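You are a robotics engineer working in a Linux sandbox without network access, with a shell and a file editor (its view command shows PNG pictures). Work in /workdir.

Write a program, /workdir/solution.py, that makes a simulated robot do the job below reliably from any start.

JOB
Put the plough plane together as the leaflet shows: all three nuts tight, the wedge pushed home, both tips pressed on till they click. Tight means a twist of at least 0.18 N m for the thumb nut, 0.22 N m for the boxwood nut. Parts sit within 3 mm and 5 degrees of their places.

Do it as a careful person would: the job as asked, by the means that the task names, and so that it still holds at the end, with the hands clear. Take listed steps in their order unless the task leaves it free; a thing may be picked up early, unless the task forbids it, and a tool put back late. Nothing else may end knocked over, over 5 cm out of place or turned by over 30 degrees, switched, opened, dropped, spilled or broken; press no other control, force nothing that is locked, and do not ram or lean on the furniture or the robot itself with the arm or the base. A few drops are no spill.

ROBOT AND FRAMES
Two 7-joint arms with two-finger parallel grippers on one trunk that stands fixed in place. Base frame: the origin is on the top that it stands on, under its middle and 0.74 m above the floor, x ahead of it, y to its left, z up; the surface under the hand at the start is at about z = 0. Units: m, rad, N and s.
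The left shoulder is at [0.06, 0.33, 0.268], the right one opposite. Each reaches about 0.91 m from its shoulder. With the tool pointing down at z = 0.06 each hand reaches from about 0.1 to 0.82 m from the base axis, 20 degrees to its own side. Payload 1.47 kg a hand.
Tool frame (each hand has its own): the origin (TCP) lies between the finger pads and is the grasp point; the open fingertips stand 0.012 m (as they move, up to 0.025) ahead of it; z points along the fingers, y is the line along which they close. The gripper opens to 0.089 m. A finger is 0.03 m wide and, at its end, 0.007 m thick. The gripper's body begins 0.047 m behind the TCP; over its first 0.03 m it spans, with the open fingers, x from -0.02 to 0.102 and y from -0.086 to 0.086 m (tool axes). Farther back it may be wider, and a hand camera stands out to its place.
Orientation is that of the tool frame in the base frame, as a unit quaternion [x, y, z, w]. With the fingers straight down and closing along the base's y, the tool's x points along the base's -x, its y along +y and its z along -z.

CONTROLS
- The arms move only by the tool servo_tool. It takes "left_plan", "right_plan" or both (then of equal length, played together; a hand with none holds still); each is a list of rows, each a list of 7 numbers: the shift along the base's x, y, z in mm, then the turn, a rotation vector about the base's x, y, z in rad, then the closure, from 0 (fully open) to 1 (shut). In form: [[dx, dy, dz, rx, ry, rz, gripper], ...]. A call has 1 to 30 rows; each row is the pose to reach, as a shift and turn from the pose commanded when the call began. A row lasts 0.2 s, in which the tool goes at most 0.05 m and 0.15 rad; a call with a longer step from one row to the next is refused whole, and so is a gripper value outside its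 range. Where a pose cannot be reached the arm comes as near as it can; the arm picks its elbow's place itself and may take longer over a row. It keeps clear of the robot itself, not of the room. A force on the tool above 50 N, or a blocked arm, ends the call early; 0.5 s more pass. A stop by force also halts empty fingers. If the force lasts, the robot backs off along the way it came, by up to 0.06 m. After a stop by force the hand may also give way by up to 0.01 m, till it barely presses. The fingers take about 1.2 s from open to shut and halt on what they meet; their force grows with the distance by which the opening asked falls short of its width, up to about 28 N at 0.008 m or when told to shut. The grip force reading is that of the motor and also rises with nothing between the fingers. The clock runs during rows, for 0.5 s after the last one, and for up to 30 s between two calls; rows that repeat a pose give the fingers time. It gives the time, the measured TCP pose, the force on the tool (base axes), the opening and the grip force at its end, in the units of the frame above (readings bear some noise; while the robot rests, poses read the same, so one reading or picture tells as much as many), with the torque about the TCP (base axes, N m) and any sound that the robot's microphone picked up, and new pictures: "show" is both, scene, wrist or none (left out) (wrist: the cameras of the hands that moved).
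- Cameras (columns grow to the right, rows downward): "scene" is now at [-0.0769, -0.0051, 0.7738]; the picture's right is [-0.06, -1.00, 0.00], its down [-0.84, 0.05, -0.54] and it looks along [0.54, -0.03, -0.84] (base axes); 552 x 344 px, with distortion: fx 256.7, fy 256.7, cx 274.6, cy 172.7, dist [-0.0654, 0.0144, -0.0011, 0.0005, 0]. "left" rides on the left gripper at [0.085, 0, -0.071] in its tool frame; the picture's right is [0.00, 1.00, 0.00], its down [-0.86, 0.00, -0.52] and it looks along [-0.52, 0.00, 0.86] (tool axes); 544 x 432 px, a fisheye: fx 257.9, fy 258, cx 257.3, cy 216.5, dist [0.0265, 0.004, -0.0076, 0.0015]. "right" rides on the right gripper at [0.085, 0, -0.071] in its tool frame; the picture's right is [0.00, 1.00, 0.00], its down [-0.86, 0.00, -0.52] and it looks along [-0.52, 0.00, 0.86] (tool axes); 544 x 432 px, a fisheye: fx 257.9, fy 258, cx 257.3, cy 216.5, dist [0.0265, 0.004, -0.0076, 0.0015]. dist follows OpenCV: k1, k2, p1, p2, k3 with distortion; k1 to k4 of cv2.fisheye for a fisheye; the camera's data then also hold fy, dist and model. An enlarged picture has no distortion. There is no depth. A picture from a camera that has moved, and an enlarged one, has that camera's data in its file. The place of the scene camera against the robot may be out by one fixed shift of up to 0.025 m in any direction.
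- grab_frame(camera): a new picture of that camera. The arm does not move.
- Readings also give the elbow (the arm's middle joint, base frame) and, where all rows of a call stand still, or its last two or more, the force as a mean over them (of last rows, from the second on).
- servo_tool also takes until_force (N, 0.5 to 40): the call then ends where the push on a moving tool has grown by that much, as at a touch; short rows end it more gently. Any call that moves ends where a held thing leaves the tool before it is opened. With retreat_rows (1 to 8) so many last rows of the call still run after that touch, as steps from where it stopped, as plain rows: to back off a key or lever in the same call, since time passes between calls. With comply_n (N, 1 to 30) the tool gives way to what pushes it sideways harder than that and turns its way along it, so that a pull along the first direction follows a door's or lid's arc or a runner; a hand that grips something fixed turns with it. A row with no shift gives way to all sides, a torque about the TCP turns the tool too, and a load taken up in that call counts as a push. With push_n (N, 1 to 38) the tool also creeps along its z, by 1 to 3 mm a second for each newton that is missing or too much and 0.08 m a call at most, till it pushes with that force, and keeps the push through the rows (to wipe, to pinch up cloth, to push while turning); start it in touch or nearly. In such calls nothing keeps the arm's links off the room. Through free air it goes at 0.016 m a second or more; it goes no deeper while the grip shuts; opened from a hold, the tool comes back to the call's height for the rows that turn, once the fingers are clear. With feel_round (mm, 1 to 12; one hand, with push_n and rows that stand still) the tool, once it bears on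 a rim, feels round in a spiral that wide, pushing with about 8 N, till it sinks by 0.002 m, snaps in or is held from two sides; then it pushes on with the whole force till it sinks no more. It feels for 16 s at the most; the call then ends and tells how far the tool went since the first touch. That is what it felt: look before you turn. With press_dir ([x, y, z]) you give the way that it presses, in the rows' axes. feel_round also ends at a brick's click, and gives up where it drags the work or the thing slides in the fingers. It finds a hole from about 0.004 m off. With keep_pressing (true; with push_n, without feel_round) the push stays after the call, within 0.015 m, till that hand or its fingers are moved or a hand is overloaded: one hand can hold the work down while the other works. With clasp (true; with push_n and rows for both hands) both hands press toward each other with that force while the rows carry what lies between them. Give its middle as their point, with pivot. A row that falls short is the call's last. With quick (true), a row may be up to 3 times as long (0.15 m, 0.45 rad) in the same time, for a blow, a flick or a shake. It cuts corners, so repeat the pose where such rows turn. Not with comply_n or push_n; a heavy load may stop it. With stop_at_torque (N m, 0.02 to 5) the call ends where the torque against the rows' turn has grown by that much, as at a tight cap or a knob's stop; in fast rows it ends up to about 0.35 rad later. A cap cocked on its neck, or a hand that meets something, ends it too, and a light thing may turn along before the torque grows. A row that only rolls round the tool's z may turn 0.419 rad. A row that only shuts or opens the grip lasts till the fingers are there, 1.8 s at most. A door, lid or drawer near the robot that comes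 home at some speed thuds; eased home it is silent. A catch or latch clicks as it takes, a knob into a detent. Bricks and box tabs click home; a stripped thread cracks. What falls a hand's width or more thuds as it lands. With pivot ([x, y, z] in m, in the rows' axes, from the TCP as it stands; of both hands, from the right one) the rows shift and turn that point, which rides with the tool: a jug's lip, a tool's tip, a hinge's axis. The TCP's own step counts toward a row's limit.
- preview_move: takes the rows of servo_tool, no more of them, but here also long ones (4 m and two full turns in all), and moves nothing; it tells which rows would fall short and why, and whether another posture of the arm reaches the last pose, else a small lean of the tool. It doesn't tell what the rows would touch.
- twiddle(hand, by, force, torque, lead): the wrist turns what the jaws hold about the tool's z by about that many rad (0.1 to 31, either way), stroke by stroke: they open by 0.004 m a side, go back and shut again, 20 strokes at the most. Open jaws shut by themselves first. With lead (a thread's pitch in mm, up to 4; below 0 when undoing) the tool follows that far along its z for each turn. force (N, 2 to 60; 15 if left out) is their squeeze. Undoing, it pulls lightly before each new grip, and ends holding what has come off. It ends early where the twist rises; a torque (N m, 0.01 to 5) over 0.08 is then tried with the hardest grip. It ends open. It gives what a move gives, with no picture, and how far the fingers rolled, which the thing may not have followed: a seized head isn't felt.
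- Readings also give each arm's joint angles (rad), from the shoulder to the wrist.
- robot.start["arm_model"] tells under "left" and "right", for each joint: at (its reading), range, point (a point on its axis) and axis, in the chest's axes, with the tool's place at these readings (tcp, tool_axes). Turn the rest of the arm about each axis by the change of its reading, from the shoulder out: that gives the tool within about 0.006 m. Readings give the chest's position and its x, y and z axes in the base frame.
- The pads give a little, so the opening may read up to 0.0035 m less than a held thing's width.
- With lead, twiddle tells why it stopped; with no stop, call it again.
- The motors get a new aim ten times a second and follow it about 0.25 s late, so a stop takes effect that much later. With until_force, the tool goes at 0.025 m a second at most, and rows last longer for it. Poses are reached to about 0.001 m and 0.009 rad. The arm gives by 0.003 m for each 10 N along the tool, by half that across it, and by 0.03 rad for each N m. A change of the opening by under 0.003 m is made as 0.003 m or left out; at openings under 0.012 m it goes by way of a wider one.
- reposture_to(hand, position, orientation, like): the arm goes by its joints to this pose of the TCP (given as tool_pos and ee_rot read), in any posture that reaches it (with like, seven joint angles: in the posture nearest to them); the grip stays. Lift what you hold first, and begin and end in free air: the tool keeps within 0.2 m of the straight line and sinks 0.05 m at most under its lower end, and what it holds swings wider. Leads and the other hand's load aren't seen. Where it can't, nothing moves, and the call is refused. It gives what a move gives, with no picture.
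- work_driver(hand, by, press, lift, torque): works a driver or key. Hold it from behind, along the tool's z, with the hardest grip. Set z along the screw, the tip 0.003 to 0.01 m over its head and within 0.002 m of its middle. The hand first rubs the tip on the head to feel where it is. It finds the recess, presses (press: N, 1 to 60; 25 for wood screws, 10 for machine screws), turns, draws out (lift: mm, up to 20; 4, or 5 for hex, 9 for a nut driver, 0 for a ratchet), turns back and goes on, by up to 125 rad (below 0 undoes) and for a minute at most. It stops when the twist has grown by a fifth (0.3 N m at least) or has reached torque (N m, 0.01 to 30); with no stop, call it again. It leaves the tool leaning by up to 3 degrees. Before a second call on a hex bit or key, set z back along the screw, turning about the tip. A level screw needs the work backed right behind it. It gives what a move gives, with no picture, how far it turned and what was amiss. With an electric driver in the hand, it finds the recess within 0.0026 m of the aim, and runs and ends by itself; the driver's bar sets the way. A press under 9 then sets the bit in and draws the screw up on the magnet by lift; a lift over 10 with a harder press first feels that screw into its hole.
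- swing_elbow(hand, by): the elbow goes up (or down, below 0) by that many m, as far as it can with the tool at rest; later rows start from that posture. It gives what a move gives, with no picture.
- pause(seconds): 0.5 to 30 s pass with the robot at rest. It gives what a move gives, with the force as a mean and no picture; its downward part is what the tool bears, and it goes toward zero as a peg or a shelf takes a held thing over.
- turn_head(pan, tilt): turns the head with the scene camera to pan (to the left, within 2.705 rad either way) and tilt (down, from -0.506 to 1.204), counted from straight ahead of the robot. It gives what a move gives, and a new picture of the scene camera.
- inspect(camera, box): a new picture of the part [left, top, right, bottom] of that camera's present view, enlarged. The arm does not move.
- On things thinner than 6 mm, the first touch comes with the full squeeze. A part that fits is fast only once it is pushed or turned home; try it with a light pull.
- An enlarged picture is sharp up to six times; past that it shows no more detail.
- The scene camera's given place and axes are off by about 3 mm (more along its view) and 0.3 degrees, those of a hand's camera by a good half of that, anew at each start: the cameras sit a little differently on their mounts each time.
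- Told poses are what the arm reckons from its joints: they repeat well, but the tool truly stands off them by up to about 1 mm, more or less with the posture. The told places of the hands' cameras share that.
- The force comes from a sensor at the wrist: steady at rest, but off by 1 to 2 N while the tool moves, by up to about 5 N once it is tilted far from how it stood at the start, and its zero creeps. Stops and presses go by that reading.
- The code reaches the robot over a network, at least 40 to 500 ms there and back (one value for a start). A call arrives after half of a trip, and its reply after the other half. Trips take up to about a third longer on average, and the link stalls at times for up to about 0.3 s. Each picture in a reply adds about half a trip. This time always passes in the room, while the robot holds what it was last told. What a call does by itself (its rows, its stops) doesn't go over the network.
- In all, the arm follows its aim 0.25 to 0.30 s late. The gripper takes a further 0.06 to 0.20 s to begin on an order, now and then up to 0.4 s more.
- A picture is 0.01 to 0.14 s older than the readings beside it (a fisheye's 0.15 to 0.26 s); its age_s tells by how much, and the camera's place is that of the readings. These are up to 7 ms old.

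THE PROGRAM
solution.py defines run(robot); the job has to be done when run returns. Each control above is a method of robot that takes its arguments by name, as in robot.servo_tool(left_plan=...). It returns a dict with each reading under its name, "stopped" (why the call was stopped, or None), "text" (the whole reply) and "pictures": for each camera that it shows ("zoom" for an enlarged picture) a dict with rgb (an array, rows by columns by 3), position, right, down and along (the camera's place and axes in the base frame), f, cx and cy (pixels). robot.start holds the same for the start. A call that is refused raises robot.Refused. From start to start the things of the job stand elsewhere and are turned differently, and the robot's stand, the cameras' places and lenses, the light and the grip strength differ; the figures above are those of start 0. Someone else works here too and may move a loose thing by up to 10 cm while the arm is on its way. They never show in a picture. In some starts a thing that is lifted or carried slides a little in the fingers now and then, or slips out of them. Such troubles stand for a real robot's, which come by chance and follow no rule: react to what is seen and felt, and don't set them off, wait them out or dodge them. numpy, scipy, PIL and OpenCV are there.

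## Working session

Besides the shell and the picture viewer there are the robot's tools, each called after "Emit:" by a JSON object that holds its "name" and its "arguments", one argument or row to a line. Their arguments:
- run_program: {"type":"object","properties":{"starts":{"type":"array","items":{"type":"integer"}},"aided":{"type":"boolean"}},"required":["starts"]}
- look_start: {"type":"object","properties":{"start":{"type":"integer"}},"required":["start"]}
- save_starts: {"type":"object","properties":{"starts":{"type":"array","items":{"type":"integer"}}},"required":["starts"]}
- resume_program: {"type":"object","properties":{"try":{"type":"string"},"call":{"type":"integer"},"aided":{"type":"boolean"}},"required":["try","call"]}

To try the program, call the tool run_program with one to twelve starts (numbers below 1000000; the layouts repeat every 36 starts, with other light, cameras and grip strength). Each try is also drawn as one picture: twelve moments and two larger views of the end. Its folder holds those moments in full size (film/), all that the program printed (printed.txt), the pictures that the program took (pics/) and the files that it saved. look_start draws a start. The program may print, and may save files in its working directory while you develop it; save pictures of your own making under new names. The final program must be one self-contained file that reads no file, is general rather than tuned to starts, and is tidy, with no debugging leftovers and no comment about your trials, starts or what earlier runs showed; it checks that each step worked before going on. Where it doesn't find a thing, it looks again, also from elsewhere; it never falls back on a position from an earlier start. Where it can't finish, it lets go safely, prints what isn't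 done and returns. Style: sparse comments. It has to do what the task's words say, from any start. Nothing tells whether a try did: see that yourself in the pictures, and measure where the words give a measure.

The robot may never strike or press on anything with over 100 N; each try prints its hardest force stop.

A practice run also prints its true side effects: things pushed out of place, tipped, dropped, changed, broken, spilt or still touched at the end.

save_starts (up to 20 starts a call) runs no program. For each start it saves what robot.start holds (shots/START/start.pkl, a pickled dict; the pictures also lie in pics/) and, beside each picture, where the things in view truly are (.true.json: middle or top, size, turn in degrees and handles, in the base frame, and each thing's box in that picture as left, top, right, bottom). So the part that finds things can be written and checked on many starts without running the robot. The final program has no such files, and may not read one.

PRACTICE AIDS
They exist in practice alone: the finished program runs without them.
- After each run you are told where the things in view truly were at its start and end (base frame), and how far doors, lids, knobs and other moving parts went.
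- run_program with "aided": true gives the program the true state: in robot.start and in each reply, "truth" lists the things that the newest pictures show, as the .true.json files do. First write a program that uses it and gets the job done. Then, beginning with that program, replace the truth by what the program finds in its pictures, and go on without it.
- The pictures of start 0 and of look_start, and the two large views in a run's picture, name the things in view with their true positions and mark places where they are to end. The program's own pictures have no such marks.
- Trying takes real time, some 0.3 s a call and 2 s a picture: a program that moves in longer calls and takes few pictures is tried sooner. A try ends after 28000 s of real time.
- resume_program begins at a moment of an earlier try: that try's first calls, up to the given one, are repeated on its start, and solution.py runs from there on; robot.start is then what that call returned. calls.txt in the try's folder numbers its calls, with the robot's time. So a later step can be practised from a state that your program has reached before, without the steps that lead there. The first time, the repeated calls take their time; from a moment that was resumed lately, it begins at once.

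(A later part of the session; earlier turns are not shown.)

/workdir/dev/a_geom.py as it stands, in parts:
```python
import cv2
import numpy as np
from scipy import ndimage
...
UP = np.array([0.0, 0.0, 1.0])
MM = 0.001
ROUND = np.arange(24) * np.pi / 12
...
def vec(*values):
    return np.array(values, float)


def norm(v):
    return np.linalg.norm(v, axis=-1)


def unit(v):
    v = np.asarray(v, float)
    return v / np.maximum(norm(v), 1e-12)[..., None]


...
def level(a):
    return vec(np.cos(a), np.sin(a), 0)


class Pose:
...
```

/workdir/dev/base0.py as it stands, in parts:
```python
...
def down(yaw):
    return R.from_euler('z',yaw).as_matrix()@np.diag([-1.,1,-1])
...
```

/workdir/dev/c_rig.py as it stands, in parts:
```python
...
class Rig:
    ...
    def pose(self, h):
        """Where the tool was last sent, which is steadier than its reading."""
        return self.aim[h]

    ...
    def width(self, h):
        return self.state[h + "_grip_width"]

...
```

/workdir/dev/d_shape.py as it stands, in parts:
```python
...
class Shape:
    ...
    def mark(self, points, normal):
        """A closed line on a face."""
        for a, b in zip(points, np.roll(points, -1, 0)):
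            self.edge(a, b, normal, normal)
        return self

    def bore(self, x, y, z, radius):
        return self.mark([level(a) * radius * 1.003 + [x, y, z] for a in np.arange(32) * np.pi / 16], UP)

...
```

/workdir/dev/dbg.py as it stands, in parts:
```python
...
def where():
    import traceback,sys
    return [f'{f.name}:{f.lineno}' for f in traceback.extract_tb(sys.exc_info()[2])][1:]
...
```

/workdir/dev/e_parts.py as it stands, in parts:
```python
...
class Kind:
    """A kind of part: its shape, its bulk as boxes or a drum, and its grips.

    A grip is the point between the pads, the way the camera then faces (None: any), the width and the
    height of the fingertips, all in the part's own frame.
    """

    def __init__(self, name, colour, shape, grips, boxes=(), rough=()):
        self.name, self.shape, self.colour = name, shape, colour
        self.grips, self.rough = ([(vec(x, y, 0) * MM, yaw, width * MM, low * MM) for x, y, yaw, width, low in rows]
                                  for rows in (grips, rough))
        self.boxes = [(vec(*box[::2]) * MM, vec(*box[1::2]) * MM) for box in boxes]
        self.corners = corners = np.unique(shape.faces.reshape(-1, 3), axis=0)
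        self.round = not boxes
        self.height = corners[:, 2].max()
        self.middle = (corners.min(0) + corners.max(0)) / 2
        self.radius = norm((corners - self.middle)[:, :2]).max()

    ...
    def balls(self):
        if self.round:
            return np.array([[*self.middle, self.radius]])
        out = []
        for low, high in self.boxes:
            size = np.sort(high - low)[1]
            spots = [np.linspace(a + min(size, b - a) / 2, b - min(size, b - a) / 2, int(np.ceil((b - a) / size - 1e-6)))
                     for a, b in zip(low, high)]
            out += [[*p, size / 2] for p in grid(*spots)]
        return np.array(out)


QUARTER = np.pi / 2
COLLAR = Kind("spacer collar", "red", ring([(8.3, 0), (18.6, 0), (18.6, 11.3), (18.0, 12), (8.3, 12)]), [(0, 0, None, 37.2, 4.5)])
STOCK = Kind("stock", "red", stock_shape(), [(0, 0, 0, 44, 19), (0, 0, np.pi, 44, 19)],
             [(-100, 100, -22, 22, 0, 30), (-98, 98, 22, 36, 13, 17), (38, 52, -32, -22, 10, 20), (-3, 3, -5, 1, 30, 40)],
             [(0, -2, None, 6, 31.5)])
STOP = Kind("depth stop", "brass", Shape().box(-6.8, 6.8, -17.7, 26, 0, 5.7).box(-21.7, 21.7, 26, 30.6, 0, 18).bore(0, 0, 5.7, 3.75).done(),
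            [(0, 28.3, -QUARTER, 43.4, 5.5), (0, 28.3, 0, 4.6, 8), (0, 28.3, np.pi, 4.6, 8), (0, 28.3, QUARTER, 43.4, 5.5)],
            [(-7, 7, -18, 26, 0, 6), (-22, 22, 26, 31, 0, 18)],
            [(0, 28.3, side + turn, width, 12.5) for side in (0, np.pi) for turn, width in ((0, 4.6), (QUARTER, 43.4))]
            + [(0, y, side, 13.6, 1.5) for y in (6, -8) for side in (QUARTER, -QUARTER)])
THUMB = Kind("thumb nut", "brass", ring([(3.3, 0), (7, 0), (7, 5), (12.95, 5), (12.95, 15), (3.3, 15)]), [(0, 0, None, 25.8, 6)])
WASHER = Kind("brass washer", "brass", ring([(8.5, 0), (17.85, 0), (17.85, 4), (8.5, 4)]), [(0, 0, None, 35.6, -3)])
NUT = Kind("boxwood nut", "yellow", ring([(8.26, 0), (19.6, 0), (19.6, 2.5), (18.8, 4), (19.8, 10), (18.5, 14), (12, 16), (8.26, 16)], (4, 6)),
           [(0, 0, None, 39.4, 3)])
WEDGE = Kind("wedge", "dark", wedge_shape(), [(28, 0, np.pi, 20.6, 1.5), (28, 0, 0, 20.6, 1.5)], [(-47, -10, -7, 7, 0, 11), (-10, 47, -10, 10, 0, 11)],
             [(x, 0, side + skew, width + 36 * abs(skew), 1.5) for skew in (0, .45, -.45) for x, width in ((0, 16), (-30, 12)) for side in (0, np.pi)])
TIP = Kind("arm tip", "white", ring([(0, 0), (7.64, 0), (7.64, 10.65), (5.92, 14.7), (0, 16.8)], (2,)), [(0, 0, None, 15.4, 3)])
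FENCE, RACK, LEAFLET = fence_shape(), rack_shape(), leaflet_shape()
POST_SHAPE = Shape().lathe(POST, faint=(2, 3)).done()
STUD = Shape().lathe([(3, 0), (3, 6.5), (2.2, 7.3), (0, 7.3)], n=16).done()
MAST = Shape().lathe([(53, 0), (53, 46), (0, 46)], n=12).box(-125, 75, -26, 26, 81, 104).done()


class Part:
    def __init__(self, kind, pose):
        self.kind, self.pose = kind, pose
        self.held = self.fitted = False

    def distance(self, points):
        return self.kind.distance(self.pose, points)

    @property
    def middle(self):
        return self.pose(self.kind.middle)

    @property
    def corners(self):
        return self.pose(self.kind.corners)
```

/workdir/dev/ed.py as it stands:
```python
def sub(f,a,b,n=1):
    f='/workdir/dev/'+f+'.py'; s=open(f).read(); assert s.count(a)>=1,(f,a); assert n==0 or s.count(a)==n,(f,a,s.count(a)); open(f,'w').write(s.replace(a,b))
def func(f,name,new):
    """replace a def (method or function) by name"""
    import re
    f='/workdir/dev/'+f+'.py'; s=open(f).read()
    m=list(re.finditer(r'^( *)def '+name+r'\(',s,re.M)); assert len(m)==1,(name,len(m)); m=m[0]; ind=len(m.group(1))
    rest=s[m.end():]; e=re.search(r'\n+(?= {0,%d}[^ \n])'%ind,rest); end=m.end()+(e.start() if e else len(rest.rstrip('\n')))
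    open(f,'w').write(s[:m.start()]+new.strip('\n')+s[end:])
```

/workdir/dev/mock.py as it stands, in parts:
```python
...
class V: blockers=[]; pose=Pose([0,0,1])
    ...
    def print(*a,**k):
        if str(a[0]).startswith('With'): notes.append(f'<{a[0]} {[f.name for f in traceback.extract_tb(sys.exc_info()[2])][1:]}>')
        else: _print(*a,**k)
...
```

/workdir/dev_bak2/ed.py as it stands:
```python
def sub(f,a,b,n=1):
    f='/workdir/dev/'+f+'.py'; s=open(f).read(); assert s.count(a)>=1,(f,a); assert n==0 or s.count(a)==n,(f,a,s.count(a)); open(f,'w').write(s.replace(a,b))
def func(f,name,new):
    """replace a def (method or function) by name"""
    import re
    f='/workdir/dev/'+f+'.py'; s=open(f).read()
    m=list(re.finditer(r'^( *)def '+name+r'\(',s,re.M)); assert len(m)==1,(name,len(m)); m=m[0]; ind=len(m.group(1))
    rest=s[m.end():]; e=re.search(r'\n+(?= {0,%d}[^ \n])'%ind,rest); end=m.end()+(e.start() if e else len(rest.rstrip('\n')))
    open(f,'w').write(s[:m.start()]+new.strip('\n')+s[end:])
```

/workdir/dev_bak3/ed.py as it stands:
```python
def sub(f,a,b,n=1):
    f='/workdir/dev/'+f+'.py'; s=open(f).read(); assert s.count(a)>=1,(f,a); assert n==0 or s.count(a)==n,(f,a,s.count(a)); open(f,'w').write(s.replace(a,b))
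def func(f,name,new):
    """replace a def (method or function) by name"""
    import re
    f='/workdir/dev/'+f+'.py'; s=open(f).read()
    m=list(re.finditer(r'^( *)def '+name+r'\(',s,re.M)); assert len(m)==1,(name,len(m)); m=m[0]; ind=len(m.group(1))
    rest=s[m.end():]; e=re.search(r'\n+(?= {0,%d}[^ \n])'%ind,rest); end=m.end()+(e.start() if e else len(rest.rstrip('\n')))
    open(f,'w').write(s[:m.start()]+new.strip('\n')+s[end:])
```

```bash
cd /workdir && cat > /tmp/e1.py <<'E'
exec(open('/workdir/dev/ed.py').read())
sub('a_geom','import cv2\n','from functools import cached_property\n\nimport cv2\n')
sub('d_shape','''    def bore(self, x, y, z, radius):
        return self.mark([level(a) * radius * 1.003 + [x, y, z] for a in np.arange(32) * np.pi / 16], UP)''',
'''    def bore(self, x, y, top, radius):
        for z, normal in ((top, UP), (0, -UP)):
            self.mark([level(a) * radius * 1.003 + [x, y, z] for a in np.arange(32) * np.pi / 16], normal)
        return self''')
sub('e_parts','''    height of the fingertips, all in the part's own frame.
    """

    def __init__(self, name, colour, shape, grips, boxes=(), rough=()):
        self.name, self.shape, self.colour = name, shape, colour
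''','''    height of the fingertips, all in the part's own frame. Rough grips do for moving it aside. Pinches do
    when it has fallen over: a point, the line along which the fingers close, and the width.
    """

    def __init__(self, name, colour, shape, grips, pinches, boxes=(), rough=(), reversible=False):
        self.name, self.shape, self.colour, self.reversible = name, shape, colour, reversible
        self.pinches = [(vec(*point) * MM, axis, width * MM) for point, axis, width in pinches]
''')
sub('e_parts','''        return np.array(out)


QUARTER''','''        return np.array(out)

    @cached_property
    def toppled(self):
        """For each of DIRECTIONS that points down at first, the one that does when the part has toppled to rest."""
        volumes = np.linalg.det(self.shape.faces)
        levers, downs = self.corners - volumes @ self.shape.faces.sum(1) / 4 / volumes.sum(), DIRECTIONS
        for step in np.geomspace(0.07, 0.002, 500):
            lowest = levers[np.argmax(downs @ levers.T, 1)]
            downs = unit(downs + step * unit(np.cross(downs, np.cross(downs, lowest))))
        downs = np.c_[norm(downs[:, :2]), np.zeros(len(downs)), downs[:, 2]] if self.round else downs
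        return np.where(self.reversible & (downs[:, 2:] > 0.99), -UP, downs)

    def upset(self, downs):
        """How far from upright the part will lie, on average, if it is let go with these directions down."""
        weights = np.exp((downs @ DIRECTIONS.T - 1) / 0.015)
        return weights @ np.arccos(np.clip(-self.toppled[:, 2], -1, 1)) / weights.sum(-1)

    def laid(self, m):
        """The part with these axes, on the table at the origin."""
        return Pose(-(m @ self.middle) * [1, 1, 0] - UP * (self.corners @ m[2]).min(), m)

    @cached_property
    def falls(self):
        """The poses other than upright in which the part can come to rest."""
        downs, out = self.toppled[self.toppled[:, 2] > -0.9], []
        while len(downs):
            group = max(downs @ downs.T > 0.995, key=sum)
            if group.sum() > 0.015 * len(DIRECTIONS):
                out.append(self.laid(Rotation.align_vectors([-UP], [downs[group].mean(0)])[0].as_matrix()))
            downs = downs[~group]
        return out


def diameters(height, width):
    return [((0, 0, height), level(a), width) for a in ROUND[:12]]


DIRECTIONS = np.array([np.sqrt(1 - z * z) * level(2.4 * i) + z * UP for i, z in enumerate(np.linspace(-0.999, 0.999, 1000))])
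X, Y, Z = np.eye(3)
QUARTER''')
sub('e_parts','''(18.0, 12), (8.3, 12)]), [(0, 0, None, 37.2, 4.5)])''','''(18.0, 12), (8.3, 12)]),
              [(0, 0, None, 37.2, 4.5)], diameters(6, 37.2), reversible=True)''')
sub('e_parts','''(0, 0, np.pi, 44, 19)],
''','''(0, 0, np.pi, 44, 19)],
             [((0, 0, 3), Y, 44), ((0, 0, 26), Y, 44), ((0, 14, 15), Z, 30)],
''')
sub('e_parts','''(0, 28.3, QUARTER, 43.4, 5.5)],
''','''(0, 28.3, QUARTER, 43.4, 5.5)],
            [((0, 28.3, z), X, 43.4) for z in (4, 13)] + [((x, 28.3, 12), Y, 4.6) for x in (-14, 0, 14)]
            + [((0, y, 2.85), axis, width) for y in (-10, 8) for axis, width in ((X, 13.6), (Z, 5.7))],
''')
sub('e_parts','''(3.3, 15)]), [(0, 0, None, 25.8, 6)])''','''(3.3, 15)]),
             [(0, 0, None, 25.8, 6)], diameters(10, 25.8))''')
sub('e_parts','''(8.5, 4)]), [(0, 0, None, 35.6, -3)])''','''(8.5, 4)]),
              [(0, 0, None, 35.6, -3)], diameters(2, 35.6), reversible=True)''')
sub('e_parts','''[(0, 0, None, 39.4, 3)])''','''[(0, 0, None, 39.4, 3)], diameters(8, 39.4))''')
sub('e_parts','''(28, 0, 0, 20.6, 1.5)], [(-47, -10, -7, 7, 0, 11), (-10, 47, -10, 10, 0, 11)],''','''(28, 0, 0, 20.6, 1.5)], [((10, 0, 5.5), Z, 11)],
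             [(-47, -10, -7, 7, 0, 11), (-10, 47, -10, 10, 0, 11)],''')
sub('e_parts','''for x, width in ((0, 16), (-30, 12)) for side in (0, np.pi)])''','''for x, width in ((0, 16), (-30, 12)) for side in (0, np.pi)],
             reversible=True)''')
sub('e_parts','''(2,)), [(0, 0, None, 15.4, 3)])''','''(2,)),
           [(0, 0, None, 15.4, 3)], diameters(6, 15.4))''')
sub('e_parts','''    @property
    def middle(self):
        return self.pose(self.kind.middle)
''','''    @property
    def fallen(self):
        return self.pose.m[2, 2] < 0.8

    @property
    def middle(self):
        return self.pose(self.kind.middle)
''')
E
python3 /tmp/e1.py && python3 - <<'E'
exec(open('/workdir/dev/lib.py').read())
for k in (COLLAR,STOCK,STOP,THUMB,WASHER,NUT,WEDGE,TIP):
    t=time.time(); f=k.falls
    v=np.linalg.det(k.shape.faces)
    print(k.name,'com',v@k.shape.faces.sum(1)/4/v.sum()/MM,round(time.time()-t,1),'upright share',(k.toppled[:,2]<-.99).mean())
    for x in f: print('   down',-x.m[2],'tilt',round(np.degrees(np.arccos(x.m[2,2]))),'share',(k.toppled@-x.m[2]>.99).mean(),'mid z',x(k.middle)[2]/MM)
E
```

```text
spacer collar com [-0.   -0.    5.99] 0.2 upright share 0.71
   down [ 1. -0. -0.] tilt 90 share 0.29 mid z 18.658807178184208
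stock com [ 0.09  1.01 14.93] 0.2 upright share 0.386
   down [-0.    0.42  0.91] tilt 155 share 0.275 mid z 17.44971203811042
   down [ 0.   -0.49  0.87] tilt 151 share 0.141 mid z 20.508874280044232
   down [-0.07 -1.   -0.  ] tilt 90 share 0.112 mid z 30.358157156562953
depth stop com [ 0.   16.58  6.02] 0.2 upright share 0.354
   down [ 0.   -0.27  0.96] tilt 164 share 0.313 mid z 3.3699245687476225
   down [-0.  1. -0.] tilt 90 share 0.146 mid z 24.15372465155333
   down [ 0.95 -0.32 -0.  ] tilt 90 share 0.094 mid z 14.23213856439745
   down [-0.95 -0.32 -0.  ] tilt 90 share 0.093 mid z 14.236236717574196
thumb nut com [-0.    0.    9.19] 0.3 upright share 0.34
   down [ 1. -0.  0.] tilt 90 share 0.358 mid z 12.990558991593966
   down [ 0. -0.  1.] tilt 180 share 0.296 mid z 7.513158183654212
brass washer com [-0. -0.  2.] 0.2 upright share 0.888
   down [ 1. -0.  0.] tilt 90 share 0.112 mid z 17.90384173761662
boxwood nut com [0.   0.   7.52] 0.3 upright share 0.321
   down [ 0. -0.  1.] tilt 180 share 0.438 mid z 8.012022287271913
   down [ 1.   -0.   -0.02] tilt 89 share 0.241 mid z 19.815681502735025
wedge com [ 3.46 -0.    5.5 ] 0.2 upright share 0.545
   down [-0.07  1.    0.  ] tilt 90 share 0.185 mid z 7.859590642535879
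   down [-0.07 -1.    0.  ] tilt 90 share 0.183 mid z 7.87117161220798
arm tip com [0.   0.   7.23] 0.3 upright share 0.156
   down [ 1. -0. -0.] tilt 90 share 0.736 mid z 7.664606847327859
   down [ 0.33 -0.    0.94] tilt 160 share 0.108 mid z 7.924994410442698
```

```bash
cd /workdir && ls && wc -l dev/*.py
```

```text
build.py
dev
dev_bak1
dev_bak2
dev_bak3
lg.sh
lg2.sh
mont.py
pics
runs
shots
solution.py
start0
tab.py
   119 dev/a_geom.py
   128 dev/b_arm.py
    38 dev/base0.py
   333 dev/c_rig.py
   244 dev/d_shape.py
    11 dev/data.py
    80 dev/dbg.py
   204 dev/e_parts.py
     9 dev/ed.py
   182 dev/f_find.py
    61 dev/g_plan.py
   111 dev/geo_fit.py
    17 dev/geo_fit3.py
   120 dev/geo_lib.py
   793 dev/h_job.py
    49 dev/kin0.py
    22 dev/lib.py
    93 dev/mock.py
    25 dev/mock_patch.py
     5 dev/mock_patch_clean.py
     3 dev/old_consts.py
    25 dev/old_photo_run.py
    11 dev/truth.py
  2683 total
```

```bash
cd /workdir && cat dev/a_geom.py dev/b_arm.py
```

```text
from functools import cached_property

import cv2
import numpy as np
from scipy import ndimage
from scipy.spatial.transform import Rotation

HANDS = ("left", "right")
UP = np.array([0.0, 0.0, 1.0])
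MM = 0.001
ROUND = np.arange(24) * np.pi / 12


class Failed(Exception):
    """A step did not work."""


class Missing(Failed):
    """A part is not where it was thought to be."""

    def __init__(self, part, what):
        super().__init__(f"the {part.kind.name} {what}")
        self.part = part


class Awkward(Failed):
    """The hand cannot go on with the hold that it has."""


class Hopeless(Failed):
    """There is no point in trying again."""


# ---------------------------------------------------------------- geometry

def vec(*values):
    return np.array(values, float)


def norm(v):
    return np.linalg.norm(v, axis=-1)


def unit(v):
    v = np.asarray(v, float)
    return v / np.maximum(norm(v), 1e-12)[..., None]


def rot(v):
    return Rotation.from_rotvec(np.array(v, float)).as_matrix()


def rotvec(m):
    return Rotation.from_matrix(m).as_rotvec()


def wrap(a):
    return (a + np.pi) % (2 * np.pi) - np.pi


def heading(v):
    return np.arctan2(v[1], v[0])


def level(a):
    return vec(np.cos(a), np.sin(a), 0)


class Pose:
    def __init__(self, p=(0, 0, 0), m=None):
        self.p = np.array(p, float)
        self.m = np.eye(3) if m is None else np.array(m, float)

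    def __call__(self, points):
        return np.asarray(points, float) @ self.m.T + self.p

    def __mul__(self, other):
        return Pose(self(other.p), self.m @ other.m)

    def inv(self):
        return Pose(-self.m.T @ self.p, self.m.T)

    def shifted(self, d):
        return Pose(self.p + d, self.m)

    def turned(self, w, about=None):
        about = self.p if about is None else about
        return Pose(about + rot(w) @ (self.p - about), rot(w) @ self.m)

    def toward(self, other, t):
        return Pose(self.p + t * (other.p - self.p), rot(t * rotvec(other.m @ self.m.T)) @ self.m)

    def gap(self, other):
        return norm(other.p - self.p), norm(rotvec(other.m @ self.m.T))

    @property
    def yaw(self):
        return np.arctan2(self.m[1, 0] - self.m[0, 1], self.m[0, 0] + self.m[1, 1])

    @property
    def tilt(self):
        return np.arccos(min(1.0, abs(self.m[2, 2])))


def stacked(poses):
    return np.array([x.p for x in poses]), np.array([x.m for x in poses])


def flat(p, yaw=0.0):
    return Pose(p, rot(UP * yaw))


def pointing(yaw, lean=0.0):
    """Tool axes with the camera toward `yaw` and the fingers leant that way by `lean`."""
    return rot(UP * yaw) @ rot([0, -lean, 0]) @ np.diag([1.0, -1.0, -1.0])


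def grid(xs, ys, zs):
    return np.stack(np.meshgrid(xs, ys, zs, indexing="ij"), -1).reshape(-1, 3).astype(float)


# ---------------------------------------------------------------- the robot's body and the room

OPEN = 0.089
CAMERA = Pose([0.08504, 0, -0.07027], [[0, -0.8559, -0.5172], [1, 0, 0], [0, -0.5172, 0.8559]])


def finger_reach(width):
    """How far the fingertips stand ahead of the TCP at this opening."""
    side = 0.0355 - (OPEN - width) / 2
    return np.sqrt(0.055 ** 2 - side ** 2) - 0.030


def hand_balls(width):
    """The gripper as rows of x, y, z, radius in the tool frame."""
    tip, half = finger_reach(width), width / 2
    groups = [(grid([-.012, -.004, .004, .012], [-half - .0035, half + .0035], tip - vec(.003, .010, .019, .03)), .0038),
              (grid([-.0045, .0045], [-half - .009, half + .009], tip - vec(.017, .027)), .0052),
              (grid([-.008, .008], [-half - .011, half + .011], tip - vec(.042, .052)), .0095),
              (grid([0], [-half - .022, half + .022], [tip - .062]), .020),
              (grid([-.009, .009], [-half - .031, half + .031], [tip - .066]), .012),
              (grid([-.012, .012], [-.024, 0, .024], [-.061]), .014),
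              (grid([0], [-.04, .04], [-.08]), .026),
              (grid([0], [-.02, .02], [-.085, -.12]), .038),
              (grid([-.045, .05], [0], [-.095]), .022),
              (grid([.087], [0], [-.082]), .024)]
    return np.vstack([np.c_[p, np.full(len(p), r)] for p, r in groups])


class Arm:
    """Kinematics of one arm, for many postures at once."""

    def __init__(self, model, chest, side):
        self.at = np.array(model["at"])
        self.low, self.high = np.array(model["range"]).T
        self.points = np.array(model["point"]) + chest
        self.axes = unit(model["axis"])
        self.cross = np.array([np.cross(a, np.eye(3)).T for a in self.axes])
        self.tool = Pose(np.array(model["tcp"]) + chest, Rotation.from_matrix(np.array(model["tool_axes"]).T).as_matrix())
        self.side = side
        self.shoulder, top, elbow, wrist, flange = self.points[[1, 2, 3, 4, 6]]
        out = self.axes * side
        upper = unit(top - self.shoulder)
        fore = self.axes[4] * np.sign(self.axes[4] @ (wrist - elbow))
        knee = wrist - fore * (fore @ (wrist - elbow))
        z = self.tool.m[:, 2]
        s = self.shoulder
        balls = [(0, s - .22 * UP, .07), (0, s - .14 * UP, .055), (0, s - .07 * UP, .06), (1, s, .062),
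                 (2, s - .08 * out[1], .06), (2, s - .05 * out[1] + .09 * upper, .06), (2, s + .17 * upper, .052),
                 (3, s + .22 * upper + .03 * out[3], .052), (3, elbow + .075 * out[3], .055), (4, elbow, .055),
                 (4, knee, .055), (4, knee + .07 * fore, .05), (4, knee + .14 * fore, .048),
                 (5, knee + .2 * fore + .015 * out[5], .046), (5, knee + .27 * fore + .045 * out[5], .04),
                 (5, wrist + .04 * out[5], .048), (6, wrist, .048), (6, flange - .10 * z, .052),
                 (6, flange - .05 * z, .045), (6, flange, .043)]
        self.links = [b[0] for b in balls]
        self.centres = np.array([b[1] for b in balls])
        self.radii = np.array([b[2] for b in balls])

    def frames(self, q):
        a = np.atleast_2d(q) - self.at
        k = self.cross
        turns = np.eye(3) + np.sin(a)[..., None, None] * k + (1 - np.cos(a))[..., None, None] * (k @ k)
        shifts = self.points - np.einsum("njab,jb->nja", turns, self.points)
        m, t = [np.tile(np.eye(3), (len(a), 1, 1))], [np.zeros((len(a), 3))]
        for j in range(7):
            t.append(t[-1] + np.einsum("nab,nb->na", m[-1], shifts[:, j]))
            m.append(m[-1] @ turns[:, j])
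        return np.stack(m, 1), np.stack(t, 1)

    def forward(self, q):
        m, t = self.frames(q)
        return m[:, 7] @ self.tool.p + t[:, 7], m[:, 7] @ self.tool.m

    def solve(self, q, p, m, steps=25, hold=()):
        """Least-change inverse kinematics, as the servo does it; the joints in `hold` stay."""
        q = np.array(np.atleast_2d(q), float)
        for step in range(steps + 1):
            fm, ft = self.frames(q)
            here = fm[:, 7] @ self.tool.p + ft[:, 7]
            turn = Rotation.from_matrix(m @ (fm[:, 7] @ self.tool.m).transpose(0, 2, 1)).as_rotvec()
            miss = np.c_[p - here, 0.3 * turn]
            if step == steps or norm(miss).max() < 2e-4:
                return q, norm(miss)
            axes = np.einsum("njab,jb->nja", fm[:, :7], self.axes)
            origins = np.einsum("njab,jb->nja", fm[:, :7], self.points) + ft[:, :7]
            jac = np.concatenate([np.cross(axes, here[:, None] - origins), 0.3 * axes], 2)
            jac[:, list(hold)] = 0
            dq = (jac @ np.linalg.solve(jac.transpose(0, 2, 1) @ jac + 1e-4 * np.eye(6), miss[..., None]))[..., 0]
            q += dq / np.maximum(1, np.abs(dq).max(1, keepdims=True) / 0.4)

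    def postures(self, poses, swivel=0.0):
        """Elbow-up postures for these poses, and which of them are sound."""
        p, m = stacked(poses)
        d = p - 0.2 * m[:, :, 2] - self.shoulder
        bearing = np.arctan2(d[:, 1], d[:, 0])
        q = np.tile(vec(0, 0.2, 0, 2.0, 0, 1.0, 0), (len(p), 1))
        q[:, 0] = -self.side * bearing - 0.8 * swivel
        q[:, 2] = swivel
        q[:, 6] = -self.side * wrap(bearing - np.arctan2(m[:, 1, 0] + m[:, 0, 1], m[:, 0, 0] - m[:, 1, 1]))
        q, miss = self.solve(q, p, m, hold=[2])
        q[:, 6] = wrap(q[:, 6])
        return q, (miss < 1e-3) & self.within(q)

    def within(self, q):
        return ((q > self.low + 0.06) & (q < self.high - 0.06)).all(-1) & (q[..., 3] > 0.62)

    def balls(self, q):
        m, t = self.frames(q)
        return np.einsum("nkab,kb->nka", m[:, self.links], self.centres) + t[:, self.links]


def box_distance(points, pose, low, high):
    d = pose.inv()(points)
    d = np.maximum(np.array(low) - d, d - np.array(high))
    return norm(np.maximum(d, 0)) + np.minimum(d.max(-1), 0)


def rod_distance(points, a, b, radius):
    a, b = np.array(a, float), np.array(b, float)
    t = np.clip((points - a) @ (b - a) / ((b - a) @ (b - a)), 0, 1)
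    return norm(points - a - t[..., None] * (b - a)) - radius


def drum_distance(points, centre, radius, height):
    d = points - centre
    d = np.stack([norm(d[..., :2]) - radius, d[..., 2] - height], -1)
    return norm(np.maximum(d, 0)) + np.minimum(d.max(-1), 0)
```

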